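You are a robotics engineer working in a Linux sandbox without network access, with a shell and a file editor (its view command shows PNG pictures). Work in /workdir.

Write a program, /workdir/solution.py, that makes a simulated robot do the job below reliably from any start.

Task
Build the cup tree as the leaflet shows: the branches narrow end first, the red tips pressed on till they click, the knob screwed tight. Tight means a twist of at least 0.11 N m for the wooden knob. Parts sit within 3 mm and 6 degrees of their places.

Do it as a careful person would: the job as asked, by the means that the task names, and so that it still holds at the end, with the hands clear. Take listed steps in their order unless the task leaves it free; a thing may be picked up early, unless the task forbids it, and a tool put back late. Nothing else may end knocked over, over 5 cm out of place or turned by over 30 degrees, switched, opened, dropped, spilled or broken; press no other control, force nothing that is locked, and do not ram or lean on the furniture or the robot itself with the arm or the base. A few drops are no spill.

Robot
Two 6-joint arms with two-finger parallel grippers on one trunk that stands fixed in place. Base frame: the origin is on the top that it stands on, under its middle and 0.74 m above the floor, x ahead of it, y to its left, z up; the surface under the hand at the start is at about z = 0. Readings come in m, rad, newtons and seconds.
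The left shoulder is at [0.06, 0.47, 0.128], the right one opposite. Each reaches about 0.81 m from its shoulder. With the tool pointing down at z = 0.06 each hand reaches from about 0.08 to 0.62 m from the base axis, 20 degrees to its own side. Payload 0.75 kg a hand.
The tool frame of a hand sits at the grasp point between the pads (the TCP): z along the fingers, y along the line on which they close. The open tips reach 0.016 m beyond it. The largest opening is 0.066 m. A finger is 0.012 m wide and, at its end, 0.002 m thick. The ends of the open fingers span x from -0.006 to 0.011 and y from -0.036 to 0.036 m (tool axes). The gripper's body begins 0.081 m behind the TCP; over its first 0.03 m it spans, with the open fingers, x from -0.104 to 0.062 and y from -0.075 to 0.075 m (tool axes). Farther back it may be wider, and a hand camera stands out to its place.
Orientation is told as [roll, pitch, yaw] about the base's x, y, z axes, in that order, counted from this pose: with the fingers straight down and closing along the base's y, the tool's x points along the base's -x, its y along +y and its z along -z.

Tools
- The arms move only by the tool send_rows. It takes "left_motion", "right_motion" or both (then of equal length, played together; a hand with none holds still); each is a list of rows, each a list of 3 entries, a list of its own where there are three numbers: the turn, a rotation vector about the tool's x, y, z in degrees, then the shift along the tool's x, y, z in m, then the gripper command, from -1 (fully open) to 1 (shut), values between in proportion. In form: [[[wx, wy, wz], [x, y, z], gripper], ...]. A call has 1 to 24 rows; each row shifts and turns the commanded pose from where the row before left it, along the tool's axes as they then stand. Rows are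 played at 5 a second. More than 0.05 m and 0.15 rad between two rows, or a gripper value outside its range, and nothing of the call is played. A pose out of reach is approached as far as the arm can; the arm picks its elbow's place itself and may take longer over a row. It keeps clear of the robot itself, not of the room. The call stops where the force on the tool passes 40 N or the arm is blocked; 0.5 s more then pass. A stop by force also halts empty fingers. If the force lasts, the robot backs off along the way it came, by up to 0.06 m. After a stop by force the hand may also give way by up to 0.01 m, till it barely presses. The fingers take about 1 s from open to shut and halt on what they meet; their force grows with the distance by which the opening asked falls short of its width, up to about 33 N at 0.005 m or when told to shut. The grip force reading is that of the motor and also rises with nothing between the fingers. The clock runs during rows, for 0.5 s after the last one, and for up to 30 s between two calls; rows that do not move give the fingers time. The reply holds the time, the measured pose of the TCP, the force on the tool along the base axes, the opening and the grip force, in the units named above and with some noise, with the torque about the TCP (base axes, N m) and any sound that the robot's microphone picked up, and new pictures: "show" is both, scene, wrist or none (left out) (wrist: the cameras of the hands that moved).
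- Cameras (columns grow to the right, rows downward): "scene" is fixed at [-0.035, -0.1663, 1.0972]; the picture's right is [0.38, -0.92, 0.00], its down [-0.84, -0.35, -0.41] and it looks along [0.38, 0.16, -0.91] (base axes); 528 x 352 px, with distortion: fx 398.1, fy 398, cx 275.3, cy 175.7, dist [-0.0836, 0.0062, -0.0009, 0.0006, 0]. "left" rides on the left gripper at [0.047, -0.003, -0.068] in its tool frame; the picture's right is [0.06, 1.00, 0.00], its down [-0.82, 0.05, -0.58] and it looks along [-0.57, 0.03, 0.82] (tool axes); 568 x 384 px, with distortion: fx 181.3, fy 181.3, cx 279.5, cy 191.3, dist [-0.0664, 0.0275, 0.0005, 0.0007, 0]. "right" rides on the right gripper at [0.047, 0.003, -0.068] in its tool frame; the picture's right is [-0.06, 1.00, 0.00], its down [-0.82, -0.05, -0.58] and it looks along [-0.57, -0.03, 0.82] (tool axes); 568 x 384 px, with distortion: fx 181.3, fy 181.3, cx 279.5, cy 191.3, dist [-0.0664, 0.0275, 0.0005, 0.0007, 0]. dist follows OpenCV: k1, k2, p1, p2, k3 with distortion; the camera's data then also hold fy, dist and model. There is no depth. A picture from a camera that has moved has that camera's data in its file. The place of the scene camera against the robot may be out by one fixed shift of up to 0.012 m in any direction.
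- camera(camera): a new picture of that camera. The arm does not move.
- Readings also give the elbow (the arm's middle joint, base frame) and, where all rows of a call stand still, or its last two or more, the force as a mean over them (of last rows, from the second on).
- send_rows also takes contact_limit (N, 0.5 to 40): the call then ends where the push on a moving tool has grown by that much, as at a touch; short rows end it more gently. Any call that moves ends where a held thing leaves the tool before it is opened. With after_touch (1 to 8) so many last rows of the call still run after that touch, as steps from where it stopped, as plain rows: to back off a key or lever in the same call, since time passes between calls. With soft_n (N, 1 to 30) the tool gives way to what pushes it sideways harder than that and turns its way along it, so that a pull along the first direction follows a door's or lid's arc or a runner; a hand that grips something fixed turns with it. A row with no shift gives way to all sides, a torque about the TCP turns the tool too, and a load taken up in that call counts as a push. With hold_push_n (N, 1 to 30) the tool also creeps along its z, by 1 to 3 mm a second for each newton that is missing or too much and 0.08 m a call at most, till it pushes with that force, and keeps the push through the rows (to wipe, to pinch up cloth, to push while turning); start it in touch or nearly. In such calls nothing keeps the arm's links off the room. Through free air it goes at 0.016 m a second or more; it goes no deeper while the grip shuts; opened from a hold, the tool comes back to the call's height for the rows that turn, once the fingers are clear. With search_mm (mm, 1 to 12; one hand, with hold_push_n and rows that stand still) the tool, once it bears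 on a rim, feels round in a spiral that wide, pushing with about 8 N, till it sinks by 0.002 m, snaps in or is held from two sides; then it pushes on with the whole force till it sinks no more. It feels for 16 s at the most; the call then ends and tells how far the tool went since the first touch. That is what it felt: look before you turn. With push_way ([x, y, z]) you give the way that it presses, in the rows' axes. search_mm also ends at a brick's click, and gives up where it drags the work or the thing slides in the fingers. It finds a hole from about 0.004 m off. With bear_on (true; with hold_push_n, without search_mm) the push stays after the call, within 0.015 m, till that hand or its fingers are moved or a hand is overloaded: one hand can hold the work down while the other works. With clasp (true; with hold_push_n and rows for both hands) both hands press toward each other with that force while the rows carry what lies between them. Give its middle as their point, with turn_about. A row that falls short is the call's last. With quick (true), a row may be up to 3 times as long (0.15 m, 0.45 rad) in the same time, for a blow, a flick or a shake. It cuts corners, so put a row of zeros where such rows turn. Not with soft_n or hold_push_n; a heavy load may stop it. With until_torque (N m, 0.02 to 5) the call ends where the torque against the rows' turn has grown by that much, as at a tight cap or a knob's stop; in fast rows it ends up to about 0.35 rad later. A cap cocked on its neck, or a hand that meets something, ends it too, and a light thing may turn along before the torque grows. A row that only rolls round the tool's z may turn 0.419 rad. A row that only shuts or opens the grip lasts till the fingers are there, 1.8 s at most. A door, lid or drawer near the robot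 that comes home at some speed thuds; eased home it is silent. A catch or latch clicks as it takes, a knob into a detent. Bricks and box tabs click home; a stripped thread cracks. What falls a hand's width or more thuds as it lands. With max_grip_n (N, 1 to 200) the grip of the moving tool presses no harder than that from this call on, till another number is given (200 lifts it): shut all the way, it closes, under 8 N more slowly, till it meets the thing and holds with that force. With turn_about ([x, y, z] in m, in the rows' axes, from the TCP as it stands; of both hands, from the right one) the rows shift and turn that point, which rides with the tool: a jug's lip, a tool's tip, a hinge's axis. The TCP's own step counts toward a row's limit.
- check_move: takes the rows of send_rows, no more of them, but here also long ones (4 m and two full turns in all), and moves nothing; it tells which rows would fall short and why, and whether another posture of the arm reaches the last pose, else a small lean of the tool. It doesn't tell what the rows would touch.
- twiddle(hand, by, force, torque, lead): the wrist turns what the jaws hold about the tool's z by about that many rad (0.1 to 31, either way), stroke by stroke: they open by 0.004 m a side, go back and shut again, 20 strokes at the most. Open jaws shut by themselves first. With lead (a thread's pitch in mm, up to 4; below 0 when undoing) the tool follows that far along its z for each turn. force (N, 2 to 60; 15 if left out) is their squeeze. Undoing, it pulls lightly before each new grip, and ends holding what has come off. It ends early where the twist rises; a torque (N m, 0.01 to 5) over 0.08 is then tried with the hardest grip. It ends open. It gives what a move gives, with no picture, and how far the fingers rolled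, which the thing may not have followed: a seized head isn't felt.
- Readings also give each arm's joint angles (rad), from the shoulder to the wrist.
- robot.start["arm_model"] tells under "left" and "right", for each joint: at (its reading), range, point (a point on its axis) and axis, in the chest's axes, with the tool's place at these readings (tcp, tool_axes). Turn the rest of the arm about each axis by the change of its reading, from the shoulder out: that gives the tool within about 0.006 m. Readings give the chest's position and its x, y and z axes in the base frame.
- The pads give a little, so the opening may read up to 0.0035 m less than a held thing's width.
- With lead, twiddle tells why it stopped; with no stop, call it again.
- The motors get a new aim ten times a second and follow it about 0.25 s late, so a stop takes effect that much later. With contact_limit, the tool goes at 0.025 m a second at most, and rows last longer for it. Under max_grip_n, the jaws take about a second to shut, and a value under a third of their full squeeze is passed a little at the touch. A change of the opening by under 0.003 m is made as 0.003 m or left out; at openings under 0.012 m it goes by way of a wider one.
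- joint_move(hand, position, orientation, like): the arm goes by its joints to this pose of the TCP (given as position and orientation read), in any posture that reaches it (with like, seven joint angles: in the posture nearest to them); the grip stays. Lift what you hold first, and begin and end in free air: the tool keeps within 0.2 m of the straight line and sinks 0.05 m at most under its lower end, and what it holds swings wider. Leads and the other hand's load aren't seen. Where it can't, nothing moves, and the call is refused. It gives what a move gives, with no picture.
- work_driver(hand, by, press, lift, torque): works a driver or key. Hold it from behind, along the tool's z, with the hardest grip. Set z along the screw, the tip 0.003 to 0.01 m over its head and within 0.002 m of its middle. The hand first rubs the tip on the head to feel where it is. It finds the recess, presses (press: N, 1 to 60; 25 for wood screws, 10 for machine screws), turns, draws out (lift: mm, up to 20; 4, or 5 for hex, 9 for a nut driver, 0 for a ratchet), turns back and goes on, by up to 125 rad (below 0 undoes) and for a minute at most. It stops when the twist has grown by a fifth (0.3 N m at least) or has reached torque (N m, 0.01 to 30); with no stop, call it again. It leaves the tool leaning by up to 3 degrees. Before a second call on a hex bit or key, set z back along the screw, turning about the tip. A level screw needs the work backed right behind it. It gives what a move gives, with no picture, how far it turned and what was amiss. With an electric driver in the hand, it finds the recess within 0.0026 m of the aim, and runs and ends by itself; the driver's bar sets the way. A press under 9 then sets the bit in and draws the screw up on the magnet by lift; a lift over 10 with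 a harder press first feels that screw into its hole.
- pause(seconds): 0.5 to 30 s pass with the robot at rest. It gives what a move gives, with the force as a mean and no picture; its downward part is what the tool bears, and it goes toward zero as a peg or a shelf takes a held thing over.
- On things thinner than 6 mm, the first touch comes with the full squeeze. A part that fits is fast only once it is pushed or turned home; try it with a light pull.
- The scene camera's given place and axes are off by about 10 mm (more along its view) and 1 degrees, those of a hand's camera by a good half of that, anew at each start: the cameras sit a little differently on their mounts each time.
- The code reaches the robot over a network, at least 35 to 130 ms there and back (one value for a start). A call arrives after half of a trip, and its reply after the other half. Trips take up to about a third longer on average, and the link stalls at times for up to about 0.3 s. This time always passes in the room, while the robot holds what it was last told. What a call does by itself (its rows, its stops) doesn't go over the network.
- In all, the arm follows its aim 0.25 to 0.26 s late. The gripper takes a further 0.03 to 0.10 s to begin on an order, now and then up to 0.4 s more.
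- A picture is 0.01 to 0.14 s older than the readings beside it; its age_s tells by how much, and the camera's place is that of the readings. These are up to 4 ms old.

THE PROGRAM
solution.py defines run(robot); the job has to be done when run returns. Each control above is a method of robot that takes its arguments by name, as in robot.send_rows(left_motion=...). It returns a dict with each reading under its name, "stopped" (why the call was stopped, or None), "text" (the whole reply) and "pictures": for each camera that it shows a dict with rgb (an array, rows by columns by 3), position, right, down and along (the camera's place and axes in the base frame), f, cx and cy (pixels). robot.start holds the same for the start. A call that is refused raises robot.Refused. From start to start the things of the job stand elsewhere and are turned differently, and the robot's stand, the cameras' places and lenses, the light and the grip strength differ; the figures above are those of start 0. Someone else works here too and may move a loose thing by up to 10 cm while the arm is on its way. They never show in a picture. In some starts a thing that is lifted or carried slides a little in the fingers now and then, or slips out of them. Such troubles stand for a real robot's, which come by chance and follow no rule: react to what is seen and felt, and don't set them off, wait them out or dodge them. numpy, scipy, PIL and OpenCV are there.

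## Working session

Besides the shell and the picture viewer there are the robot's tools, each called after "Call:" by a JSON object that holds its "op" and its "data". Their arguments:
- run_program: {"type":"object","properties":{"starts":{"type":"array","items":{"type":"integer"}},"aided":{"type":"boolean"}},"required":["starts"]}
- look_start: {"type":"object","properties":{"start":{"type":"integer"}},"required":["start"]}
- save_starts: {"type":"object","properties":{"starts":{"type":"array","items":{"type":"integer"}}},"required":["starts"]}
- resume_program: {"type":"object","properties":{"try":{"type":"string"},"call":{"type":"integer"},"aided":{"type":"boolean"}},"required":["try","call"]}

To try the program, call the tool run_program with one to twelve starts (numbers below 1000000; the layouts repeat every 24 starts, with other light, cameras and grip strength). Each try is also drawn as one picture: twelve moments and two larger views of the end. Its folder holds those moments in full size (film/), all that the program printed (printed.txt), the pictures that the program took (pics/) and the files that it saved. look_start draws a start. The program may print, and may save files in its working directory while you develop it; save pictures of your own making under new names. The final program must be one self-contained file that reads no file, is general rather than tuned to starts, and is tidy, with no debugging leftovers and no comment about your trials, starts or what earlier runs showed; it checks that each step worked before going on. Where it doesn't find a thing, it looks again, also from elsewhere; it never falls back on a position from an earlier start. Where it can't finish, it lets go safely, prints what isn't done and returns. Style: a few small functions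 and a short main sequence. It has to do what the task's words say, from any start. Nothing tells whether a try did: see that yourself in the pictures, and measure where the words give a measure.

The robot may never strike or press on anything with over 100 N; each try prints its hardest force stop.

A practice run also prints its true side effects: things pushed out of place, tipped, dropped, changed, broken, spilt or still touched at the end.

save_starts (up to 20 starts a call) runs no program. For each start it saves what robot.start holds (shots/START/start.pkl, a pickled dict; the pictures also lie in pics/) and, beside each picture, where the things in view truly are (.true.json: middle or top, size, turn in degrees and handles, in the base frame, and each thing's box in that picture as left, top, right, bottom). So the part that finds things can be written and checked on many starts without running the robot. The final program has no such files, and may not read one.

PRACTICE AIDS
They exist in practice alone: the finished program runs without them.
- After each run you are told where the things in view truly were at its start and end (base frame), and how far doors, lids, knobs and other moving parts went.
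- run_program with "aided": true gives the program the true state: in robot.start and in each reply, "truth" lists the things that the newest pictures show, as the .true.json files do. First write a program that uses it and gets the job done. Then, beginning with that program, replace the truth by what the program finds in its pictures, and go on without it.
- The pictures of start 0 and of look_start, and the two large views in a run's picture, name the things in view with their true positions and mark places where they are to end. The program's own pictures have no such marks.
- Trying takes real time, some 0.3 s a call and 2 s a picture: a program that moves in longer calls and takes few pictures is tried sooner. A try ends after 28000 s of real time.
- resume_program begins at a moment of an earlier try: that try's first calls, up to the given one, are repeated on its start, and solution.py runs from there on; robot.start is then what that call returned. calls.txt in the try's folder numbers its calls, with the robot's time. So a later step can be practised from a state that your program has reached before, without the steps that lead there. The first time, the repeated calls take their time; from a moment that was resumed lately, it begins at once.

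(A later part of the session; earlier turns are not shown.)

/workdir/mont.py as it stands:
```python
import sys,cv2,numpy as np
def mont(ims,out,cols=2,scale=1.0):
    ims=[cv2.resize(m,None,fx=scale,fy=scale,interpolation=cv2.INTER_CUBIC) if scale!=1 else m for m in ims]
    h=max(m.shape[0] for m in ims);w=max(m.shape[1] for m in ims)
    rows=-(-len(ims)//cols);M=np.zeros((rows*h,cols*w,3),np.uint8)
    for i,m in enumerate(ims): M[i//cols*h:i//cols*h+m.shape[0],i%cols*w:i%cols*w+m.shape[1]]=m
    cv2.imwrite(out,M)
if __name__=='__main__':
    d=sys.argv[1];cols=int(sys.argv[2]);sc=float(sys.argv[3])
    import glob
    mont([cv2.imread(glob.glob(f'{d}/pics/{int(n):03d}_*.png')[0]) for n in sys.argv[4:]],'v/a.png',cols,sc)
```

```bash
cd /workdir && cat src/d_find.py src/g_bench.py
```

```text
# ------------------------------------------------------------ finding things

class Chart:
    """A square patch of the table, as pictures show it from above."""

    def __init__(self, middle, half, cell):
        steps = np.arange(-half, half + cell / 2, cell)
        self.cell = cell
        self.points = np.stack(np.meshgrid(middle[0] + steps, middle[1] + steps, [0.0]), -1)[:, :, 0]

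    def lay(self, view, image, height):
        """An image of this view laid on the plane at this height; NaN where the view doesn't show it."""
        points = self.points + height * Z
        uv = view.project(points)
        seen = view.shows(uv) & (unit(view.pose.p - points)[..., 2] > 0.35)
        return np.where(seen[..., None], sample(image, uv), np.nan)

    def colours(self, views, height):
        """The median tint of each cell, which keeps only what lies at about this height."""
        laid = np.sort([self.lay(view, tint(view), height) for view in views], 0)
        count = np.isfinite(laid).sum(0, keepdims=True)
        return (np.take_along_axis(laid, (count - 1) // 2, 0) + np.take_along_axis(laid, count // 2, 0))[0] / 2

    def match(self, image, inside, around, yaw=0.0):
        """At each cell, the image's mean inside one shape less its mean in the rest of another."""
        steps = self.cell * np.arange(-int(0.23 / self.cell), int(0.23 / self.cell) + 1)
        offsets = np.stack(np.meshgrid(steps, steps, [0.0]), -1)[:, :, 0] @ about(2, yaw)
        inner, outer = (np.clip(0.5 - shape.distance(offsets) / self.cell, 0, 1) for shape in (inside, around))
        outer *= 1 - inner
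        return cv2.filter2D(np.nan_to_num(image), -1, inner / inner.sum() - outer / outer.sum())

    def find(self, image, inside, around, least, apart, yaws=(0.0,)):
        """The poses on the table where the match is best, best first and some way apart."""
        scores = np.array([self.match(image, inside, around, yaw) for yaw in yaws])
        found = []
        while scores.max() > least and len(found) < 8:
            k, row, column = np.unravel_index(np.argmax(scores), scores.shape)
            found.append(Pose(self.points[row, column], about(2, yaws[k])))
            found[-1].score = scores.max()  #D
            scores[:, np.linalg.norm(self.points - found[-1].p, axis=2) < apart] = least
        return found


ANY_YAW = np.diag([0, 0, 0, 0, 0, 9.0])
WORK_AREA = Chart((0.25, 0.15), 0.3, 0.005)
TABLE = Chart((0.3, -0.05), 0.65, 0.003)


def tint(view):
    """Log colours against those of the table, which takes out the light's colour and strength."""
    colours = np.log(view.rgb + 4)
    table = WORK_AREA.lay(view, colours, 0).reshape(-1, 3)
    return colours - np.nanmedian(table if np.isfinite(table).any() else colours[view.blind == 0], 0)


def redness(colours):
    red, green, blue = np.moveaxis(colours, -1, 0)
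    return np.clip((red - green - 2 * np.maximum(green - blue - 0.1, 0)) / 0.7, 0, 1)


def woodiness(colours):
    red, green, blue = np.moveaxis(colours, -1, 0)
    return np.clip(np.min([red - green, green - blue, 0.54 - (red - green)], 0) / 0.22, 0, 1)


def darkness(colours):
    return np.clip(-colours[..., 1] / 0.6, 0, 1)


def whiteness(colours):
    red, green, blue = np.moveaxis(colours, -1, 0)
    return np.clip((blue + 3 * (blue - green)) / 0.7, 0, 1)


def disc(radius):
    return Rod(-Z, Z, radius)


def bar(length, width, x=0.0):
    return Block(Pose(x * X), [length, width, 1])


def spot_stand(views, chart):
    """The stand's rough place, from pictures whose poses may be some degrees off."""
    size = int(0.05 / chart.cell) | 1
    total = 0
    for view in views:
        score = chart.match(darkness(chart.colours([view], 0.005)), disc(BASE_RADIUS), disc(BASE_RADIUS + 0.02))
        total = total + cv2.blur(cv2.dilate(np.maximum(score - 0.2, 0), np.ones((size, size))), (size, size))
    total[np.min([thing.distance(chart.points) for thing in ROBOT], 0) < 0.05] = 0
    return Pose(chart.points[np.unravel_index(np.argmax(total), total.shape)]) if total.max() > 0.15 else None


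def spot_tips(views, chart):
    return chart.find(redness(chart.colours(views, 0.012)), disc(0.009), disc(0.022), 0.45, 0.016)


def spot_knobs(views, chart):
    return chart.find(woodiness(chart.colours(views, 0.024)), disc(0.016), disc(0.034), 0.45, 0.04)


def spot_holders(views, chart):
    return chart.find(woodiness(chart.colours(views, 0.022)), bar(0.182, 0.048), bar(0.21, 0.076), 0.5, 0.1,
                      np.radians(np.arange(-90, 90, 3)))


def spot_leaflets(views, chart):
    """Poses of the leaflets that stand on the table: the middle of the front edge, x pointing behind."""
    white = np.nan_to_num(whiteness(chart.colours(views, 0)), nan=0.3)
    return chart.find(white, bar(0.018, 0.42, 0.009), bar(0.036, 0.47), 0.48, 0.2, np.radians(np.arange(-40, 41, 2)))


def support(views, shape, pose, blockers=()):
    """How strongly the pictures show edges along the shape's outline, from 0 to 1."""
    strengths = [np.zeros(1)]
    for view in views:
        _, uv, normal, shade = outline(view, shape, pose, blockers)
        if len(uv):
            strengths.append(contrast(view, uv, normal, shade, 1).max(1))
    return np.concatenate(strengths).mean()


def best_yaw(views, shape, pose, yaws):
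    """The upright pose, turned by one of these angles, that the pictures support best."""
    return max(map(pose.spun, yaws), key=lambda turned: support(views, shape, turned))


def calibrate(hand, views, rough):
    """Correct the hand's arm and these views of its camera by the stand in them. Returns the stand's pose."""
    stand = None
    for shape in (ROUND_STAND, ROUND_STAND, STAND):
        sightings = []
        for view in views:
            guess = stand or spot_stand([view], Chart(rough.p, 0.14, 0.005))
            if guess is None:
                continue
            shift, tilt = (0.004, 0.015) if stand else (0.01, 0.04)
            free = freedom(shift * np.eye(3), [tilt * X, tilt * Y, 0.05 * Z])
            fit = Fit([(view, shape, ())], guess, guess @ STAND_MIDDLE, free, search=(10, 4) if stand else (24, 10, 5))
            if fit.match > 0.5 and fit.count > 60:
                sightings.append((view.q, view.tool.inv @ fit.pose, fit.spread + (shape is not STAND) * ANY_YAW))
        if len(sightings) < 4:
            raise Trouble("the stand does not show in enough pictures")
        stand = hand.calibrate_arm(sightings, stand or rough)
        for view in views:
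            view.tool = hand.arm.tool(view.q)
            view.pose = view.tool @ hand.camera
        if shape is not STAND:
            stand = best_yaw(views, STAND[-4:], stand, np.radians(np.arange(0, 180, 4)))
    dbg('calibrated', len(sightings), mm(hand.arm.offsets, 0), mm(stand.p), deg(stand.yaw))  #D
    return stand


# ----------------------------------------------------------------- the bench

HOME = np.array([0, -0.33, 1.59, 0, 1.9, 0])
ALL_THINGS = Block(Pose([0.5, 0, 0]), [1, 2, 0.54])
LOW_THINGS = Block(Pose([0.5, 0, 0]), [1, 2, 0.06])
SURVEY_POINTS = np.array([[0.44, 0.34, 0], [0.44, 0.1, 0], [0.46, -0.18, 0], [0.17, -0.03, 0], [0.17, 0.22, 0]])


class Bench:
    """The hands, and what is known of the things on the table and of the job's progress."""

    def __init__(self, robot):
        self.hand, self.helper = Hand(robot, "left"), Hand(robot, "right")
        self.stand = self.first_place = self.holder = None
        self.leaflets, self.loose = [], []
        self.branches, self.tips, self.knob = {}, {}, None
        self.clicked, self.tight = set(), False

    @property
    def tree(self):
        """The shape of the stand with what is on it, in the stand's frame."""
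        parts = [*self.branches.values(), *self.tips.values(), self.knob]
        return STAND + [rod for part in parts if part for rod in part.rods]

    def surroundings(self, but=None):
        """All obstacles apart from the tree."""
        things = ROBOT + [Block(pose @ LEAFLET, LEAFLET_SIZE) for pose in self.leaflets]
        things += [Block(self.holder + HOLDER_SIZE * Z / 2, HOLDER_SIZE)] if self.holder else []
        return things + [rod for part in self.loose if part is not but for rod in part.rods]

    def obstacles(self, but=None):
        return self.surroundings(but) + placed(self.tree, self.stand)

    def travel(self, hand, posture, obstacles=None):
        space = Space(hand.arm, (obstacles or self.obstacles()) + [LOW_THINGS], hand.opening, hand.part.spheres if hand.part else ())
        if not hand.follow(space.route(hand.aim, posture)):
            raise Trouble("the %s arm was stopped on its way" % hand.side)

    def fly(self, hand, posture):
        """Travel above all that may stand on the table."""
        self.travel(hand, posture, ROBOT + [ALL_THINGS])


def overview(bench, hand, point, distance):
    """A picture of a point on the table, taken from above all things."""
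    postures = vantages(hand, Space(hand.arm, ROBOT + [ALL_THINGS], FULL_OPENING), point, distance)
    if not len(postures):
        return []
    bench.fly(hand, min(postures[:max(8, len(postures) // 2)], key=lambda q: abs(q[5])))
    return [hand.look()]


def look_round(bench, point, count):
    """Pictures of a point from postures that differ as much as they can."""
    hand, views = bench.hand, []
    postures = vantages(hand, Space(hand.arm, ROBOT + [ALL_THINGS], FULL_OPENING), point, 0.28)
    chosen = [hand.q]
    for _ in range(min(count, len(postures))):
        apart = np.linalg.norm((postures[:, None] - chosen) * [1, 1, 1, 1, 1, 0.4], axis=2).min(1)
        chosen.append(postures[np.argmax(apart)])
    chosen = chosen[1:]
    while chosen:
        bench.fly(hand, chosen.pop(np.argmin([norm((q - hand.q) * JOINT_WEIGHT) for q in chosen])))
        views.append(hand.look())
    return views


def survey(bench):
    """Look the table over, correct the arm by the stand, and find all things."""
    hand = bench.hand
    if norm(bench.helper.q - HOME) > 0.1:
        bench.fly(bench.helper, HOME)
    views = [view for point in SURVEY_POINTS for view in overview(bench, hand, point, 0.43)]
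    if bench.stand is None:
        hand.calibrate_camera(views[::2])
        for view in views:
            view.pose = view.tool @ hand.camera
    rough = spot_stand(views, Chart((0.3, 0.05), 0.45, 0.005))
    if rough is None:
        raise Trouble("the stand is not to be seen")
    views += look_round(bench, rough @ STAND_MIDDLE, 6)
    if bench.stand is None:
        bench.stand = bench.first_place = calibrate(hand, views, rough)
    else:
        bench.stand = locate_tree(bench, views, rough, np.pi)
    find_things(bench, views)


def locate_tree(bench, views, rough, doubt):
    """The stand's pose, from a rough place and a yaw within `doubt` of that known."""
    guess = Pose(rough.p, bench.stand.R)
    guess = Fit([(view, ROUND_STAND, ()) for view in views], guess, guess.p, freedom([0.01 * X, 0.01 * Y]), (16, 6)).pose
    guess = best_yaw(views, bench.tree[len(ROUND_STAND):], guess, np.arange(-doubt, doubt, 0.06))
    fit = Fit([(view, bench.tree, ()) for view in views], guess, guess.p, freedom([0.003 * X, 0.003 * Y], [0.05 * Z]), (6,))
    dbg('locate', round(fit.match, 2), mm(fit.pose.p), deg(fit.pose.yaw))  #D
    if fit.match < 0.4:
        raise Trouble("the stand is not where it should be")
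    return fit.pose


def on_table(views, kind, pose):
    """Fit an upright part's place on the table."""
    return Fit([(view, kind.shape, ()) for view in views], pose, pose.p, freedom([0.004 * X, 0.004 * Y]), (5,))


def find_things(bench, views):
    bench.leaflets = spot_leaflets(views, TABLE)

    def in_the_open(pose):
        behind = [leaflet.inv @ pose.p for leaflet in bench.leaflets]
        return pose.p[0] > -0.03 and not any(x > 0 and abs(y) < 0.21 + 1.5 * x for x, y, _ in behind)

    holders = [pose for pose in spot_holders(views, TABLE) if in_the_open(pose)]
    row = [rod for slot in SLOTS for rod in placed(BRANCH.shape, slot)]
    bench.holder, bench.loose = (holders or [None])[0], []
    if bench.holder:
        rough = Fit([(view, row, ()) for view in views], bench.holder, bench.holder.p, freedom([0.002 * X, 0.002 * Y], [0.02 * Z]), (4,)).pose
        fits = [on_table(views, BRANCH, rough @ slot) for slot in SLOTS]
        dbg('branches', [round(float(f.match), 2) for f in fits])  #D
        bench.loose += [Part(BRANCH, fit.pose) for fit in fits if fit.match > 0.4]
    tips = [pose for pose in spot_tips(views, TABLE) if in_the_open(pose)]
    bench.loose += [Part(TIP, pose) for pose in tips[:4 - len(bench.tips)]]
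    knobs = [on_table(views, KNOB, pose) for pose in spot_knobs(views, TABLE) if in_the_open(pose)]
    if knobs and not bench.knob:
        bench.loose.append(Part(KNOB, max(knobs, key=lambda fit: fit.match).pose))
    dbg('found', [(p.kind.name[:3], *np.round(p.pose.p[:2], 3).tolist()) for p in bench.loose], [np.round(p.p[:2], 2).tolist() for p in bench.leaflets])  #D
```

```bash
cd /workdir && cat src/h_pick.py src/i_build.py
```

```text
# ------------------------------------------------- picking up and putting down

LEAN = np.radians(20)
ALL_ROUND = np.radians(np.arange(0, 360, 10))
FIRM_HOLD = freedom([0.0015 * X, 0.0007 * Y, 0.0015 * Z], [0.006 * X, 0.025 * Y, 0.006 * Z])
SLID_HOLD = freedom([0.004 * X, 0.0007 * Y, 0.004 * Z], [0.006 * X, 0.1 * Y, 0.006 * Z])


def leaning(kind, lean=LEAN):
    """A hold (the part's pose in the tool's frame) that leans the part's lower end into the camera's sight."""
    return Pose(PAD, about(1, lean + np.pi)) @ Pose(-kind.grasp * Z)


def on_roll_axis(hand, grasp):
    """A hold that keeps a thing's axis on that of the wrist's last joint."""
    return hand.arm.bias.inv @ Pose((PAD[2] + grasp) * Z, about(1, np.pi))


def usual_hold(hand, kind):
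    return on_roll_axis(hand, kind.grasp) if kind is KNOB else leaning(kind)


def way_to_take(bench, hand, part, hold):
    space = Space(hand.arm, bench.obstacles(but=part), part.kind.width + 0.019)
    return best_way(space, part.pose, hold, [0.06 * Z, 0.03 * Z, 0.003 * Z], ALL_ROUND,
                    lambda tool, q: -0.1 * abs(q[5]) - 0.2 * abs(q[3]))


def pick(bench, hand, part, hold):
    """Take a loose part, looking at it on the way down, and lift it."""
    kind, way = part.kind, way_to_take(bench, hand, part, hold)
    if way is None:
        raise Trouble("the %s hand cannot get at the %s" % (hand.side, kind.name))
    hand.set_opening(kind.width + 0.019)
    bench.travel(hand, way.postures[0])
    others = [rod for other in bench.loose if other is not part for rod in other.rods]
    for height in (0.06, 0.025):
        hand.settle(part.pose.spun(way.spin) @ hold.inv + height * Z, within=0.003)
        fit = Fit([(hand.look(), kind.shape, others)], part.pose, part.pose @ (kind.grasp * Z),
                  freedom([0.005 * X, 0.005 * Y, 0.001 * Z], [0.005 * X, 0.005 * Y]), (16, 5))
        dbg('see', kind.name, round(fit.match, 2), fit.count, mm(fit.pose.p - part.pose.p))  #D
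        if fit.match < 0.4:
            raise Trouble("the %s is not where it was" % kind.name)
        part.pose = part.pose + (fit.pose @ (kind.grasp * Z) - part.pose @ (kind.grasp * Z)) * [1, 1, 0]
    hand.settle(part.pose.spun(way.spin) @ hold.inv)
    hand.set_opening(0)
    dbg('grip', hand.opening, 'spin', deg(way.spin), round(way.merit, 2))  #D
    if abs(hand.opening - kind.width) > 0.003:
        raise Trouble("the fingers did not close on the %s" % kind.name)
    bench.loose.remove(part)
    part.pose = hand.pose.inv @ part.pose
    part.guess, part.views, hand.part = part.pose + (hold.p - part.pose.p) * Y, [], part
    rise(hand, 0.03)
    rise(hand, 0.04)
    check_hold(hand, hand.look())


def rise(hand, height):
    if not hand.shift(height * Z, 0.012):
        raise Trouble("the %s hand was stopped as it rose" % hand.side)


def check_hold(hand, view):
    """Measure anew how the part lies in the fingers."""
    part = hand.part
    sight = (view.moved_to(hand.camera), part.kind.shape, ())
    firm, slid = Fit([sight], part.pose, PAD, 0.3 * FIRM_HOLD, (2,)), Fit([sight], part.pose, PAD, SLID_HOLD, (24, 8))
    if slid.match > firm.match + 0.1:
        part.guess, part.views = slid.pose, []
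    part.views.append(sight)
    fit = Fit(part.views, part.guess, PAD, FIRM_HOLD, (6,))
    dbg('hold', *np.round([firm.match, slid.match, fit.match], 2), len(part.views), mm(fit.pose.p), mm(slid.pose.p - fit.pose.p), deg(np.arctan2(-fit.pose.z[0], -fit.pose.z[2])))  #D
    part.pose = fit.pose


def let_go(hand, back):
    """Open the fingers round what they hold and draw them back."""
    width, hand.part = hand.opening, None
    hand.set_opening(width + 0.016)
    hand.shift(back, 0.012)


def put_down(bench, hand, places):
    """Stand the held part on the table, at the first of these places that the hand can get to."""
    part = hand.part
    space = Space(hand.arm, bench.obstacles(), part.kind.width + 0.016)
    ways = ((place, best_way(space, place, part.pose, [0.05 * Z, 0.003 * Z], ALL_ROUND, lambda tool, q: -0.1 * norm(q - hand.q)))
            for place in places)
    place, way = next(((place, way) for place, way in ways if way and way.roomy), (None, None))
    if way is None:
        raise Trouble("there is no place to put the %s down" % part.kind.name)
    bench.travel(hand, way.postures[0])
    check_hold(hand, hand.look())
    hand.settle(place.spun(way.spin) @ part.pose.inv + 0.008 * Z, part.pose.p, 0.002)
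    feed(hand, -Z, 0.018)
    part.pose = (hand.pose @ part.pose).upright
    bench.loose.append(part)
    let_go(hand, 0.06 * Z)


def feed(hand, way, most):
    """Go on gently from where the hand is, until it has gone this far or no longer follows."""
    start, gone = hand.pose, [0.0]
    for asked in np.arange(0.003, most + 0.006, 0.003):
        going = hand.nudge(start + asked * way)
        gone.append((hand.pose @ PAD - start @ PAD) @ way)
        dbg('  feed', mm(asked), mm(gone[-1]), mm((hand.pose @ hand.part.pose.p - start @ hand.part.pose.p) @ (start.R @ hand.part.pose.R)) if hand.part else '', np.round(hand.force @ start.R, 1))  #D
        if not going or gone[-1] > most or asked - gone[-1] > 0.0045:
            break
    hand.nudge(start + gone[-1] * way, 0.5)


def free_places(bench, near):
    """Clear places on the table that both hands reach, those nearest to a point first."""
    points = Chart((0.27, 0), 0.18, 0.03).points.reshape(-1, 3)
    room = np.min([thing.distance(points + 0.01 * Z) for thing in bench.obstacles()], 0)
    reach = np.max([np.linalg.norm((points - hand.arm.shoulder)[:, :2], axis=1) for hand in (bench.hand, bench.helper)], 0)
    cost = 3 * np.maximum(0.07 - room, 0) + 3 * np.maximum(reach - 0.54, 0) + 0.1 * np.linalg.norm(points - near, axis=1)
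    return [Pose(points[k]) for k in np.argsort(cost) if room[k] > 0.035]


def ferry(bench, part):
    """Have the right hand bring a part into the left one's reach."""
    hand, helper = bench.hand, bench.helper
    bench.travel(hand, HOME)
    pick(bench, helper, part, leaning(part.kind))
    put_down(bench, helper, free_places(bench, part.pose.p))
    bench.travel(helper, HOME)


def fetch(bench, kind):
    """Take a loose part of this kind into the left hand."""
    hand, hold = bench.hand, usual_hold(bench.hand, kind)
    parts = [part for part in bench.loose if part.kind is kind]
    if not parts:
        raise Trouble("no loose %s is to be seen" % kind.name)
    ways = [way_to_take(bench, hand, part, hold) for part in parts]
    merits = [way.merit if way else -9 for way in ways]
    part = parts[np.argmax(merits)]
    if max(merits) < 0:
        ferry(bench, part)
    pick(bench, hand, part, hold)


# ------------------------------------------------------- working on the tree

NEAR_STAND = freedom([0.003 * X, 0.003 * Y, 0.0015 * Z], [0.008 * X, 0.008 * Y, 0.02 * Z])
SPINS = np.radians(np.arange(130, 231, 10))
PECKS = np.array([(0, 0), (1.4, 0), (-1.4, 0), (0, 1.4), (0, -1.4), (2.6, 0), (-2.6, 0),
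                  (1.6, 1.8), (-1.6, -1.8), (1.6, -1.8), (-1.6, 1.8)]) / 1000
POST_GRASP = 0.188
STEEPER = np.radians(16)
FINGER_END = Pose([0.004, 0, 0.017], about(1, np.pi))
JOINT_STIFFNESS = np.array([200, 200, 200, 40, 20, 20])


def seated_branch(k):
    return Part(BRANCH, SOCKETS[k] @ Pose(-SOCKET_DEPTH * Z))


def mouth_for(kind, k):
    """Where a part first meets its place at socket k, in the stand's frame, and how far it then goes on."""
    return (SOCKETS[k], SOCKET_DEPTH) if kind is BRANCH else (seated_branch(k).pose @ Pose(BRANCH.length * Z), TIP_SLIDE)


def way_to_fit(bench, stand, kind, k, hold):
    """The best way to bring a part held like this to its place at socket k."""
    mouth, depth = mouth_for(kind, k)
    mouth = stand @ mouth
    aside = bench.branches.get(k) if kind is TIP else None
    things = bench.surroundings() + placed(STAND, stand)
    things += [rod for part in [*bench.branches.values(), *bench.tips.values()] if part is not aside for rod in placed(part.rods, stand)]
    space = Space(bench.hand.arm, things, kind.width + 0.016)
    return best_way(space, mouth, hold, np.outer([0.03, 0, -depth - 0.004], mouth.z), SPINS, lambda tool, q: -4 * (tool.z[2] + 0.9))


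def handy_sockets(bench, stand, kind, sockets):
    """Those of the sockets that the hand can serve well with the stand like this: socket to merit."""
    ways = {k: way_to_fit(bench, stand, kind, k, leaning(kind)) for k in sockets}
    return {k: way.merit for k, way in ways.items() if way and way.roomy and way.merit > 1.6}


def next_socket(bench, kind, sockets):
    """One of these sockets that the hand can serve, after turning the stand if need be."""
    handy = handy_sockets(bench, bench.stand, kind, sockets)
    if not handy:
        yaws = np.radians(np.arange(-180, 180, 15))
        merits = [sum(handy_sockets(bench, bench.stand.spun(yaw), kind, sockets).values()) for yaw in yaws]
        steady = np.array(merits) + 0.5 * (np.roll(merits, 1) + np.roll(merits, -1))
        dbg('yaws', np.round(merits, 1))  #D
        move_stand(bench, bench.stand.spun(yaws[np.argmax(steady)]))
        handy = handy_sockets(bench, bench.stand, kind, sockets)
    if not handy:
        raise Trouble("the hand cannot get at the sockets that are left")
    dbg('handy', {k: round(float(m), 2) for k, m in handy.items()})  #D
    return max(handy, key=handy.get)


def see_stand(bench, guess, shape=None):
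    """Look at the stand from where the hand is. Returns the picture and the stand's pose as it shows there."""
    hand = bench.hand
    view = hand.look()
    if hand.part:
        check_hold(hand, view)
    blockers = placed(hand.part.rods, hand.pose) if hand.part else ()
    fit = Fit([(view, shape or bench.tree, blockers)], guess, guess @ STAND_MIDDLE, NEAR_STAND)
    dbg('stand', round(fit.match, 2), fit.count, mm(fit.pose @ STAND_MIDDLE - guess @ STAND_MIDDLE), deg(rotvec(fit.pose.R @ guess.R.T)))  #D
    if fit.match < 0.4:
        raise Trouble("the stand is not where it was")
    bench.stand = (Pose(fit.pose @ STAND_MIDDLE, fit.pose.R)).upright
    return view, fit.pose


def move_stand(bench, goal):
    """Take the stand by its post, take up its weight, and turn and shift it to the goal."""
    hand = bench.hand
    hold = on_roll_axis(hand, POST_GRASP)
    for _ in range(3):
        angle = wrap(goal.yaw - bench.stand.yaw)
        if abs(angle) < 0.14 and norm(goal.p - bench.stand.p) < 0.008:
            return
        things = bench.surroundings() + placed(bench.tree[len(ROUND_STAND):], bench.stand)
        way = best_way(Space(hand.arm, things, 0.044), bench.stand, hold, [0.03 * Z, 0 * Z], ALL_ROUND,
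                       lambda tool, q: -abs(q[5] + angle / 2))
        if way is None:
            raise Trouble("the hand cannot get at the post")
        hand.set_opening(0.044)
        bench.travel(hand, way.postures[0])
        stand = see_stand(bench, bench.stand)[1]
        hand.settle(Pose(stand @ (POST_GRASP * Z), bench.stand.R).spun(way.spin) @ Pose(-POST_GRASP * Z) @ hold.inv, within=0.0012)
        hand.set_opening(0)
        if abs(hand.opening - 0.021) > 0.004:
            raise Trouble("the fingers did not close on the post")
        rest, height = hand.aimed, hand.pose.p[2]
        while hand.pose.p[2] < height + 0.002 and hand.aimed.p[2] < rest.p[2] + 0.02:
            rise(hand, 0.004)
        dbg('lifted', mm(hand.pose.p[2] - height), mm(hand.aimed.p - rest.p), np.round(hand.force, 1), hand.opening, 'angle', deg(angle), np.round(hand.q, 2))  #D
        shift, lift = goal.p - bench.stand.p, hand.aimed.p[2] - rest.p[2]
        hand.shift(shift, 0.006)
        before = hand.q[5]
        roll(hand, np.clip(hand.aim[5] + angle, -2.9, 2.9), 0.15)
        hand.shift(-lift * Z, 0.004)
        let_go(hand, 0.03 * Z)
        bench.stand = (bench.stand + shift).spun(hand.q[5] - before)
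        dbg('expect', mm(bench.stand.p), deg(bench.stand.yaw))  #D
        bench.stand = locate_tree(bench, [hand.look()], bench.stand, 0.2 + 0.4 * abs(angle))


def roll(hand, to, step, **options):
    """Turn only the wrist's last joint."""
    count = int(np.ceil(abs(to - hand.aim[5]) / step))
    return hand.play([np.r_[hand.aim[:5], q] for q in np.linspace(hand.aim[5], to, count + 1)[1:]], **options)


def see_branch(bench, view, stand, k):
    """Fit the branch in socket k, which has some play there. The pose is in the base frame."""
    hand, branch = bench.hand, stand @ seated_branch(k).pose
    blockers = placed(hand.part.rods, hand.pose) if hand.part else []
    free = freedom([0.0005 * X, 0.0005 * Y, 0.0005 * Z, 0.0015 * branch.z], 0.03 * branch.R.T[:2])
    fit = Fit([(view, BRANCH.shape[1:], blockers + placed(STAND, stand))], branch, branch @ (0.011 * Z), free)
    dbg('branch', k, round(fit.match, 2), fit.count, 'foot', mm(branch.inv @ fit.pose.p), 'end', mm(branch.inv @ (fit.pose @ (0.09 * Z))))  #D
    return fit


def line_up(bench, way, locate):
    """Bring the held part close before its place, by sight. `locate` gives that place's mouth from
    a picture and the stand's pose in it. Returns the mouth."""
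    hand = bench.hand
    bench.travel(hand, way.postures[0])
    view, stand = see_stand(bench, bench.stand)
    for gap in (0.013, 0.005):
        hand.settle((locate(view, stand) @ Pose(gap * Z)).spun(way.spin) @ hand.part.pose.inv, hand.part.pose.p)
        view, stand = see_stand(bench, stand)
    return locate(view, stand)


def slide_on(hand, mouth, spin, depth):
    """Feed the held part through the mouth to this depth. Where it meets a rim, try a little to the sides."""
    hold = hand.part.pose

    def reached():
        return -(mouth.inv @ (hand.pose @ hold.p))[2]

    def tool(x, y, sunk):
        return (mouth @ Pose([x, y, -sunk])).spun(spin) @ hold.inv

    for x, y in PECKS:
        hand.settle(tool(x, y, -0.002), hold.p, 0.0006)
        trace = [mm(mouth.inv @ (hand.pose @ hold.p)).tolist()]  #D
        for sunk in (0.001, 0.004):
            hand.steer(tool(x, y, sunk), touching=True)
            trace.append(mm(mouth.inv @ (hand.pose @ hold.p)).tolist())  #D
            if sunk - reached() > 0.002:
                break
        dbg('peck', mm([x, y]), trace, mm(hand.sag, 0))  #D
        feed(hand, -mouth.z, depth + 0.002 - reached())
        dbg('reached', mm(reached()))  #D
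        if reached() > 0.007:
            return
        hand.steer(tool(x, y, -0.004), touching=True)
    raise Trouble("the %s does not go on" % hand.part.kind.name)


def fit_branch(bench, k):
    hand = bench.hand
    fetch(bench, BRANCH)
    way = way_to_fit(bench, bench.stand, BRANCH, k, hand.part.pose)
    if way is None:
        raise Trouble("the branch cannot be brought to its socket")
    mouth = line_up(bench, way, lambda view, stand: stand @ SOCKETS[k])
    slide_on(hand, mouth, way.spin, SOCKET_DEPTH)
    let_go(hand, -0.035 * hand.pose.z)
    view, stand = see_stand(bench, bench.stand)
    fit = see_branch(bench, view, stand, k)
    if fit.match < 0.45:
        raise Trouble("the branch is not in its socket")
    bench.branches[k] = Part(BRANCH, stand.inv @ fit.pose)


def fit_tip(bench, k):
    hand = bench.hand
    fetch(bench, TIP)
    way = way_to_fit(bench, bench.stand, TIP, k, hand.part.pose)
    if way is None:
        raise Trouble("the tip cannot be brought to its branch")
    mouth = line_up(bench, way, lambda view, stand: see_branch(bench, view, stand, k).pose @ Pose(BRANCH.length * Z))
    slide_on(hand, mouth, way.spin, TIP_SLIDE)
    bench.tips[k] = Part(TIP, bench.stand.inv @ hand.pose @ hand.part.pose)
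    let_go(hand, -0.03 * hand.pose.z)
    press_tip(bench, k)


def way_to_press(bench, stand, k, top):
    """The best way to press on the end of branch k with shut fingers. They press more steeply than the
    branch runs, which keeps the stand from tipping or sliding."""
    things = bench.surroundings() + placed(STAND, stand)
    things += [rod for j in range(4) if j != k for part in (bench.branches.get(j), bench.tips.get(j)) if part
               for rod in placed(part.rods, stand)]
    target = Pose(top, (stand @ SOCKETS[k]).R @ about(1, STEEPER))
    return best_way(Space(bench.hand.arm, things, 0), target, FINGER_END, np.outer([0.025, 0, -0.008], target.z), ALL_ROUND,
                    lambda tool, q: 0.5 * tool.R[:, 0] @ target.R[:, 0])


def see_tip(bench, view, stand, k):
    """Fit the tip on branch k. The pose is in the base frame."""
    guess = stand @ bench.tips[k].pose
    free = freedom([0.002 * guess.R[:, 0], 0.002 * guess.R[:, 1], 0.002 * guess.z], 0.02 * guess.R.T[:2])
    fit = Fit([(view, TIP.shape, ())], guess, guess.p, free, (10, 4))
    dbg('tip', k, round(fit.match, 2), fit.count, mm((stand @ seated_branch(k).pose).inv @ fit.pose.p))  #D
    return fit


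def press_tip(bench, k):
    hand = bench.hand
    top = bench.stand @ bench.tips[k].pose @ (TIP.length * Z)
    way = way_to_press(bench, bench.stand, k, top)
    if way is None:
        raise Trouble("the hand cannot press that tip")
    hand.set_opening(0)
    bench.travel(hand, way.postures[0])
    push, stand = way.tool.z, bench.stand
    for gap in (0.012, 0.004):
        hand.settle(way.tool + (top - way.tool @ FINGER_END.p) - gap * push, FINGER_END.p)
        view, stand = see_stand(bench, stand)
        top = see_tip(bench, view, stand, k).pose @ (TIP.length * Z) + 0.001 * (stand @ SOCKETS[k]).R[:, 0]
    hand.settle(way.tool + (top - way.tool @ FINGER_END.p) - 0.002 * push, FINGER_END.p)
    feed(hand, push, 0.01)
    rest, start, hand.heard = hand.aim, hand.pose, []
    give = hand.arm.torques(hand.q, FINGER_END.p, push) / JOINT_STIFFNESS
    for newtons in range(10, 61, 5):
        going = hand.play([rest + newtons * give], touching=True)
        dbg('  press', newtons, mm((hand.pose @ FINGER_END.p - start @ FINGER_END.p) @ (stand @ SOCKETS[k]).R), np.round(hand.force @ (stand @ SOCKETS[k]).R, 1), hand.heard[-1])  #D
        if not going or any("snap" in sound for sound in hand.heard):
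            break
    hand.look()  #D
    hand.play([rest], touching=True)
    hand.slide(start + -0.025 * push)
    view, stand = see_stand(bench, stand)
    see_tip(bench, view, stand, k)
```

```bash
cd /workdir && cat src/j_knob.py src/z_main.py src/dev.py sh.py an.py
```

```text
# ------------------------------------------------------------------ the knob

THREAD_PITCH, STROKE = 0.00125, 2.8


def screw_knob(bench):
    hand = bench.hand
    fetch(bench, KNOB)
    things = bench.surroundings() + placed(bench.tree[len(ROUND_STAND):], bench.stand)
    way = best_way(Space(hand.arm, things, 0.05), bench.stand @ Pose(STUD_TOP * Z), hand.part.pose, [0.02 * Z, -0.012 * Z],
                   ALL_ROUND, lambda tool, q: -0.2 * abs(q[5] - 2.0))
    if way is None:
        raise Trouble("the knob cannot be brought to the post")
    mouth = line_up(bench, way, lambda view, stand: Pose(stand @ (STUD_TOP * Z), bench.stand.R))
    hold = hand.part.pose
    hand.settle((mouth + 0.002 * Z).spun(way.spin) @ hold.inv, hold.p, 0.0006)

    def state(word):  #D
        dbg(word, mm(mouth.inv @ (hand.pose @ hold.p)), np.round(hand.force, 1), hand.reply['left_wrist_torque'], round(hand.q[5], 2), round(hand.aim[5], 2))  #D

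    state('above')  #D
    feed(hand, -Z, 0.008)
    state('fed')  #D
    hand.nudge(hand.pose + -0.002 * Z)
    for _ in range(12):
        going = roll(hand, -STROKE, 0.3, touching=True, until_torque=0.12)
        state('stroke')  #D
        if not going:
            break
        part = hand.part
        hand.part = None
        hand.set_opening(0.046)
        hand.shift(-0.001 * Z)
        roll(hand, STROKE, 0.4)
        hand.set_opening(0)
        hand.part = part
    for _ in range(12):
        roll(hand, hand.aim[5] - 0.04, 0.04, touching=True)
        state('slow')  #D
    let_go(hand, 0.04 * Z)
    hand.look()  #D


def run(robot):
    bench = Bench(robot)
    survey(bench)
    while len(bench.branches) < 4:
        fit_branch(bench, next_socket(bench, BRANCH, set(range(4)) - set(bench.branches)))
    while len(bench.tips) < 4:
        fit_tip(bench, next_socket(bench, TIP, set(range(4)) - set(bench.tips)))
    screw_knob(bench)


# ---- dev only
import pickle
np.set_printoptions(suppress=True, linewidth=200)
SH=[]
def mm(v,k=1): return np.round(1000*np.asarray(v),k)
def deg(v): return np.round(np.degrees(v),1)
def truth(r,name): return [t for t in r.get('truth',[]) if name in t['name']]
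def notes(r): return [l for l in r['text'].split('\n') if not any(l.startswith(a) for a in('time','left_','right_','chest','left joints','right joints','stops so far'))]
class Spy:
    def __init__(s,robot): s.r=robot; s.start=robot.start; s.Refused=robot.Refused; s.last=robot.start; s.n=0; s.tag=''; s.truth=robot.start.get('truth',[]); s.moves=[]; SPY[0]=s
    def __getattr__(s,name):
        def call(**k):
            r=getattr(s.r,name)(**k); s.n+=1
            if name=='camera':
                s.truth=r.get('truth',[]); SH.append((f'{s.tag}#{s.n}',k['camera'],{**{a:b for a,b in s.last.items() if a!='pictures'},**r}))
            elif name!='check_move':
                s.last=r; t=notes(r)
                if t: print('   NOTE',s.n,name,[x[:230] for x in t])
            return r
        return call
def save(extra=None):
    pickle.dump(SH,open('shots.pkl','wb')); pickle.dump(extra,open('log.pkl','wb'))
def frame(z,xhint):
    z=unit(z); y=unit(np.cross(z,xhint)); return np.c_[np.cross(y,z),y,z]
def sph(az,tilt): az,tilt=np.radians([az,tilt]); return np.array([np.sin(tilt)*np.cos(az),np.sin(tilt)*np.sin(az),np.cos(tilt)])
def viewpose(target,az,tilt,dist,row=150):
    v=-sph(az,tilt); R=frame(v,sph(az,tilt+90))@about(1,np.arctan2(0.57,0.82)+np.arctan((row-191)/181.))
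    return Pose(np.asarray(target)-v*dist-R@[0.047,0,-0.068],R)
def jump(h,goal): return h.play(h.arc(h.arm.joints(h.aim),h.arm.joints(goal)))
def draw(view,shape,pose,blockers=(),box=(190,0,190,260),sc=3,img=None):
    x,y,w,h=box
    if img is None:
        img=cv2.resize(view.rgb[y:y+h,x:x+w,::-1],None,fx=sc,fy=sc,interpolation=cv2.INTER_CUBIC); img=(255*(np.clip(img,0,255)/255.)**0.7).astype(np.uint8)
    for q in (outline(view,shape,pose,blockers)[1]-[x,y]+.5)*sc-.5: cv2.circle(img,tuple(int(round(a)) for a in q),1,(0,0,255),-1)
    return img
MOVES=[]
def _hook():
    old=Hand.play
    def play(h,postures,**k):
        ok=old(h,postures,**k); MOVES.append((h.side,h.reply['time'],h.aim.copy(),h.q.copy(),np.r_[h.force,h.reply[h.side+'_wrist_torque']],ok,dict(k))); return ok
    Hand.play=play
_hook()
def save(extra=None):
    pickle.dump(SH,open('shots.pkl','wb')); pickle.dump(extra,open('log.pkl','wb')); pickle.dump(MOVES,open('moves.pkl','wb'))
def resumed(robot):
    robot=Spy(robot); r=robot.pause(seconds=.5); robot.start={**r,'pictures':{s:robot.camera(camera=s)['pictures'][s] for s in('left','right')}}; return robot

SPY=[None]
def dbg(*a):
    s=SPY[0]; print(f'[{s.n}]' if s else '',*a)
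import pickle,sys,cv2,numpy as np
from mont import mont
def load(d):
    import glob
    return pickle.load(open(glob.glob(f'runs/{d}*/shots.pkl')[0],'rb'))
if __name__=='__main__':
    S=load(sys.argv[1]);cols=int(sys.argv[2]);sc=float(sys.argv[3]);x,y,w,h=map(int,sys.argv[4].split(','))
    idx=[int(a) for a in sys.argv[5:]] or range(len(S))
    ims=[]
    for i in idx:
        tag,cam,r=S[i];m=np.ascontiguousarray(r['pictures'][cam]['rgb'][y:y+h,x:x+w,::-1])
        m=cv2.resize(m,None,fx=sc,fy=sc,interpolation=cv2.INTER_CUBIC)
        cv2.putText(m,f'{i} {tag}',(2,12),0,0.45,(0,255,255),1);ims.append(m)
    mont(ims,'v/a.png',cols)
from coredev import *
import glob
from mont import mont
class R_:
    def __init__(s,r): s.start=r
def views_of(d,side='left',calib=(0,1,2)):
    S=[s for s in pickle.load(open(d+'/shots.pkl','rb')) if s[1]==side]
    h=Hand(R_(S[0][2]),side)
    def mk(r):
        h.read(r); h.robot.camera=lambda camera:r; v=h.look(); v.r=r; return v
    h.calibrate_camera([mk(S[i][2]) for i in calib])
    V=[mk(s[2]) for s in S]
    for v,s in zip(V,S): v.tag=s[0]
    return h,V
def true_stand(r):
    t=truth(r,'stand')[0]; return Pose(t['centre'][:2]+[0],about(2,np.radians(t['yaw'])))
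```

```bash
cd /workdir && cat runs/022_start0/printed.txt | cut -c1-220 | head -150; ls runs/022_start0
```

```text
[23] calibrated 10 [  0.  -1.  -1. -34.  16.  14.] [225.8 175.1   0. ] 104.9
[23] branches [0.64, 0.61, 0.62, 0.62]
[23] found [('bra', 0.271, 0.356), ('bra', 0.316, 0.368), ('bra', 0.36, 0.38), ('bra', 0.404, 0.393), ('red', 0.058, 0.197), ('red', 0.049, 0.134), ('red', 0.367, 0.095), ('red', 0.31, 0.035), ('kno', 0.386, 0.266)] [[0.
[23] handy {0: 2.44, 1: 2.44, 3: 2.44}
[27] see branch 0.65 104 [ 1.2 -0.5 -0.2]
[29] see branch 0.63 104 [-0.1 -0.2 -0.3]
[31] grip 0.0114 spin 330.0 2.39
[34] hold 0.77 0.78 0.78 1 [26.7 -0.  76. ] [-0.1  0.   0.4] 19.6
[36] hold 0.79 0.79 0.78 2 [26.7  0.2 76.1] [0.  0.2 0.3] 19.8
[36] stand 0.7 319 [-0.1  1.8  1.2] [-0.7 -0.1 -0.1]
[40] hold 0.78 0.78 0.78 3 [26.8  0.3 76.1] [0.1 0.1 0.2] 19.9
[40] stand 0.74 307 [-0.3  0.3  0.3] [-0.1  0.1 -0.3]
[47] hold 0.79 0.8 0.78 4 [26.9  0.3 76.1] [0.1 0.2 0.3] 20.0
[47] stand 0.69 300 [0.5 0.  0.8] [-0.  -0.1  0. ]
[53] peck [0. 0.] [[0.1, -0.0, 2.4], [-1.2, -1.3, -2.4], [-1.7, -0.3, -4.7]] [-5. -1. -8. 11. 11. -2.]
[54]   feed 3.0 2.8 [ 0.1  0.5 -2.8] [ 3.5 -1.4 -0.8]
[55]   feed 6.0 5.6 [ 1.  -0.  -5.6] [ 2.   0.1 -0.3]
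[56]   feed 9.0 8.5 [ 0.2  0.7 -8.5] [-4.   0.9 -0.5]
[57]   feed 12.0 11.1 [ -0.    0.4 -11.1] [-0.7  0.7 -2.1]
[58]   feed 15.0 14.5 [  0.1   0.4 -14.5] [-0.4  0.5 -1.4]
[59]   feed 18.0 17.4 [  0.4   0.3 -17.4] [-3.1  2.5 -2.7]
[60]   feed 21.0 19.2 [  0.4  -0.5 -19.1] [-1.9 -0.1 -8.1]
[61]   feed 24.0 20.6 [ -0.9  -1.6 -20.6] [ -5.9   0.9 -14.5]
[62] reached 24.9
[65] stand 0.68 371 [ 0.7 -0.3  1.6] [-0.6 -0.1 -0.9]
[65] branch 0 0.77 75 foot [ 0.7  0.1 -1.8] end [-5.3 -0.7 88. ]
[65] handy {1: 2.44, 2: 1.84, 3: 2.44}
[68] see branch 0.61 102 [-1.5 -0.2 -1. ]
[71] see branch 0.6 104 [-0.4  0.3 -0.4]
[74] grip 0.0112 spin 320.0 2.39
[77] hold 0.7 0.74 0.73 1 [26.  -0.6 74.8] [-0.1  0.   0.7] 19.9
[79] hold 0.8 0.81 0.76 2 [26.1 -0.4 74.9] [0.1 0.2 0.5] 20.1
[79] stand 0.66 449 [-1.1 -1.1  3.1] [ 0.3 -0.7 -0.8]
[83] hold 0.81 0.81 0.78 3 [26.1 -0.3 75.1] [0.1 0.1 0.5] 20.4
[83] stand 0.66 440 [0.  0.1 0.4] [-0.1 -0.1  0. ]
[87] hold 0.8 0.8 0.78 4 [26.2 -0.3 75.2] [0.1 0.1 0.2] 20.5
[87] stand 0.66 434 [-0.3  0.  -0.4] [-0.  -0.  -0.1]
[90] peck [0. 0.] [[0.2, -0.4, 2.0], [0.6, -0.6, -0.6], [1.4, -0.6, -3.7]] [ -9. -16.  -7.  14.   1.  -8.]
[91]   feed 3.0 -0.2 [1.1 1.  0.2] [-0.7  2.2 -3.4]
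[92]   feed 6.0 -0.2 [1.5 0.8 0.2] [-1.5  1.8 -5.8]
[93] reached 3.9
[100] peck [1.4 0. ] [[1.4, -0.0, 1.9], [2.1, -0.4, 0.3], [2.0, -0.6, -2.8]] [ -4. -16.  -8.  12.   2.  -7.]
[101]   feed 3.0 0.8 [ 0.8  1.3 -0.8] [-1.8  7.3 -2.8]
[102]   feed 6.0 0.7 [ 2.5  1.7 -0.7] [-0.8  8.3 -7.6]
[103] reached 3.8
[112] peck [-1.4  0. ] [[-1.3, -0.3, 2.3], [-1.4, -0.9, -0.8], [-0.6, -0.9, -3.0]] [ -7. -13.  -9.  13.   1. -11.]
[113]   feed 3.0 1.1 [ 0.6 -0.  -1.1] [-1.7  1.8 -0.1]
[114]   feed 6.0 2.1 [ 1.9 -0.4 -2.1] [-1.4  3.2 -5.1]
[115]   feed 9.0 6.4 [ 1.3  0.1 -6.4] [-0.4  4.4 -2.8]
[116]   feed 12.0 10.2 [  1.7  -0.1 -10.2] [-1.6  2.7 -0.8]
[117]   feed 15.0 14.1 [  1.4  -0.4 -14.1] [-1.   1.5  1. ]
[118]   feed 18.0 16.4 [  1.2   0.1 -16.4] [-1.9  2.8 -0.2]
[119]   feed 21.0 19.5 [  1.2  -0.1 -19.5] [-1.6 -1.8  1.9]
[120]   feed 24.0 22.5 [  0.6  -0.2 -22.5] [-1.8  3.3 -0.6]
[121] reached 25.0
[124] stand 0.62 507 [0.6 0.2 2.9] [ 0.2 -0.7  0.2]
[124] branch 1 0.73 75 foot [ 0.8 -0.6 -2.2] end [-5.  -0.2 87.6]
[124] handy {2: 1.85, 3: 2.44}
[130] see branch 0.6 102 [-2.3  0.5  0. ]
[132] see branch 0.6 104 [ 0.4 -0.1  0.1]
[138] grip 0.0114 spin 330.0 2.38
[141] hold 0.75 0.78 0.78 1 [26.6 -0.1 75.8] [-0.   0.   0.3] 20.0
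[143] hold 0.79 0.79 0.78 2 [26.7 -0.2 75.8] [ 0.1 -0.1 -0.4] 20.0
[143] stand 0.71 469 [ 2.7 -0.3  4.8] [0.  0.4 0.6]
[147] hold 0.81 0.81 0.79 3 [26.9 -0.2 75.6] [ 0.2 -0.1 -0.3] 19.9
[147] stand 0.72 447 [ 0.1 -0.5 -0. ] [0.  0.1 0.1]
[149] hold 0.82 0.82 0.79 4 [26.9 -0.2 75.3] [ 0.2 -0.1 -0.5] 19.7
[149] stand 0.7 436 [-0.   0.2  0.2] [ 0.  -0.  -0.1]
[154] peck [0. 0.] [[0.2, -0.3, 1.6], [1.2, -0.4, 0.8], [-0.3, 0.1, -2.6]] [-1. -9. -5. 10.  6. -1.]
[155]   feed 3.0 1.9 [-1.  -0.3 -1.9] [-1.6 -2.1 -1.8]
[156]   feed 6.0 2.0 [-0.  -1.7 -2. ] [-5.7 -8.9 -9.6]
[157]   feed 9.0 2.4 [ 2.  -2.3 -2.3] [-3.7 -3.5 -4.7]
[158] reached 3.0
[162] peck [1.4 0. ] [[0.9, 0.1, 2.2], [1.2, 0.6, -0.6], [1.7, 0.5, -3.7]] [  1. -10.  -4.   8.   7.   1.]
[163]   feed 3.0 0.6 [-0.8 -0.8 -0.6] [-2.7 -3.5 -1.9]
[164]   feed 6.0 0.7 [ 1.2 -1.8 -0.7] [ -6.6  -7.6 -10.2]
[165] reached 3.6
[174] peck [-1.4  0. ] [[-0.8, -0.7, 0.6], [-1.3, 0.9, -0.7], [-1.7, 0.8, -3.5]] [ -1. -12.  -1.  10.   1.  -2.]
[175]   feed 3.0 1.4 [ 1.5 -1.7 -1.4] [-2.2 -1.9  0.2]
[176]   feed 6.0 0.8 [ 1.8 -1.7 -0.8] [-3.2 -4.  -5. ]
[177] reached 3.5
[186] peck [0.  1.4] [[0.1, 1.5, 2.1], [0.5, 0.9, -0.1], [0.1, 1.7, -3.7]] [  0. -12.  -3.   5.   5.  -4.]
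[187]   feed 3.0 0.5 [ 0.4 -0.3 -0.5] [-2.  -1.7 -1.3]
[188]   feed 6.0 0.8 [ 0.8 -1.  -0.8] [-3.  -1.5 -1.6]
[189] reached 2.5
[198] peck [ 0.  -1.4] [[0.9, -1.7, 2.6], [-0.2, -0.5, -0.0], [0.3, -0.6, -3.1]] [ -0. -11.  -5.   8.   6.   1.]
[199]   feed 3.0 1.7 [ 0.4 -1.3 -1.7] [-6.6 -9.9 -7.7]
[200]   feed 6.0 1.4 [ 1.  -1.9 -1.4] [ -8.8  -9.2 -11. ]
[201] reached 4.0
[210] peck [2.6 0. ] [[2.5, -0.8, 1.8], [2.1, -0.7, -1.6], [1.9, -0.1, -4.5]] [ -1. -10.  -1.   6.   3.   3.]
[211]   feed 3.0 0.4 [ 1.8 -2.1 -0.4] [-5.9 -9.1 -9.9]
[212]   feed 6.0 0.1 [ 2.7 -1.6 -0.1] [-2.4 -2.5 -3.9]
[213] reached 3.8
[222] peck [-2.6  0. ] [[-2.3, 0.2, 2.2], [-2.8, 0.8, -2.0], [-2.7, 1.4, -4.7]] [ -0. -10.  -1.   7.   4.  -1.]
[223]   feed 3.0 0.3 [ 1.6 -1.4 -0.3] [ -6.6  -8.2 -10. ]
[224]   feed 6.0 0.5 [ 2.2 -1.6 -0.4] [-4.4 -3.5 -5.2]
[225] reached 4.0
[232] peck [1.6 1.8] [[1.6, 1.8, 1.6], [1.0, 1.3, -1.1], [1.3, 1.3, -3.9]] [ -1. -10.   1.   7.   3.   0.]
[233]   feed 3.0 1.2 [ 1.5 -1.  -1.2] [-4.9 -6.  -6.9]
[234]   feed 6.0 1.0 [ 3.4 -1.5 -1. ] [-5.  -4.6 -6.8]
[235] reached 4.8
[243] peck [-1.6 -1.8] [[-1.4, -2.6, 2.2], [-0.6, -1.1, 1.3]] [-1. -7. -8. 10.  5. -0.]
[244]   feed 3.0 1.9 [-0.7 -1.  -1.9] [-1.6 -1.6 -1.2]
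[245]   feed 6.0 4.9 [ 0.  -1.6 -4.9] [-4.5 -6.  -6. ]
[246]   feed 9.0 6.8 [ 1.7 -3.1 -6.8] [-6.1 -9.2 -7.4]
[247]   feed 12.0 6.1 [ 2.4 -3.  -6.1] [-5.8 -6.  -7.3]
[248] reached 3.1
[255] peck [ 1.6 -1.8] [[2.1, -2.0, 1.9], [1.6, -2.5, -0.4], [2.4, -2.2, -2.9]] [ -2. -12.  -2.  10.   5.  -2.]
[256]   feed 3.0 2.1 [ 2.1 -0.7 -2.1] [-5.7 -9.4 -7.5]
[257]   feed 6.0 2.1 [ 2.6 -0.4 -2.1] [-4.3 -4.6 -5.1]
[258]   feed 9.0 2.1 [ 2.3 -0.3 -2.1] [-4.1 -3.4 -7. ]
[259] reached 3.2
[264] peck [-1.6  1.8] [[-1.4, 2.1, 2.4], [-1.7, 2.9, -1.1], [-2.2, 3.4, -3.9]] [  1. -12.  -3.  10.  -0.   2.]
[265]   feed 3.0 0.4 [ 1.3 -2.2 -0.4] [-3.9 -4.1 -3.6]
[266]   feed 6.0 0.7 [ 1.5 -2.1 -0.7] [-6.5 -8.  -9.8]
[267] reached 3.1
Traceback (most recent call last):
  File "solution.py", line 1551, in run
    try: _run(robot)
         ~~~~^^^^^^^
  File "solution.py", line 1491, in run
    fit_branch(bench, next_socket(bench, BRANCH, set(range(4)) - set(bench.branches)))
    ~~~~~~~~~~^^^^^^^^^^^^^^^^^^^^^^^^^^^^^^^^^^^^^^^^^^^^^^^^^^^^^^^^^^^^^^^^^^^^^^^^
  File "solution.py", line 1373, in fit_branch
    slide_on(hand, mouth, way.spin, SOCKET_DEPTH)
    ~~~~~~~~^^^^^^^^^^^^^^^^^^^^^^^^^^^^^^^^^^^^^
  File "solution.py", line 1363, in slide_on
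    raise Trouble("the %s does not go on" % hand.part.kind.name)
<run_path>.Trouble: the branch does not go on
calls.txt
film
film.png
log.pkl
moves.pkl
pics
printed.txt
shots.pkl
solution.py
```

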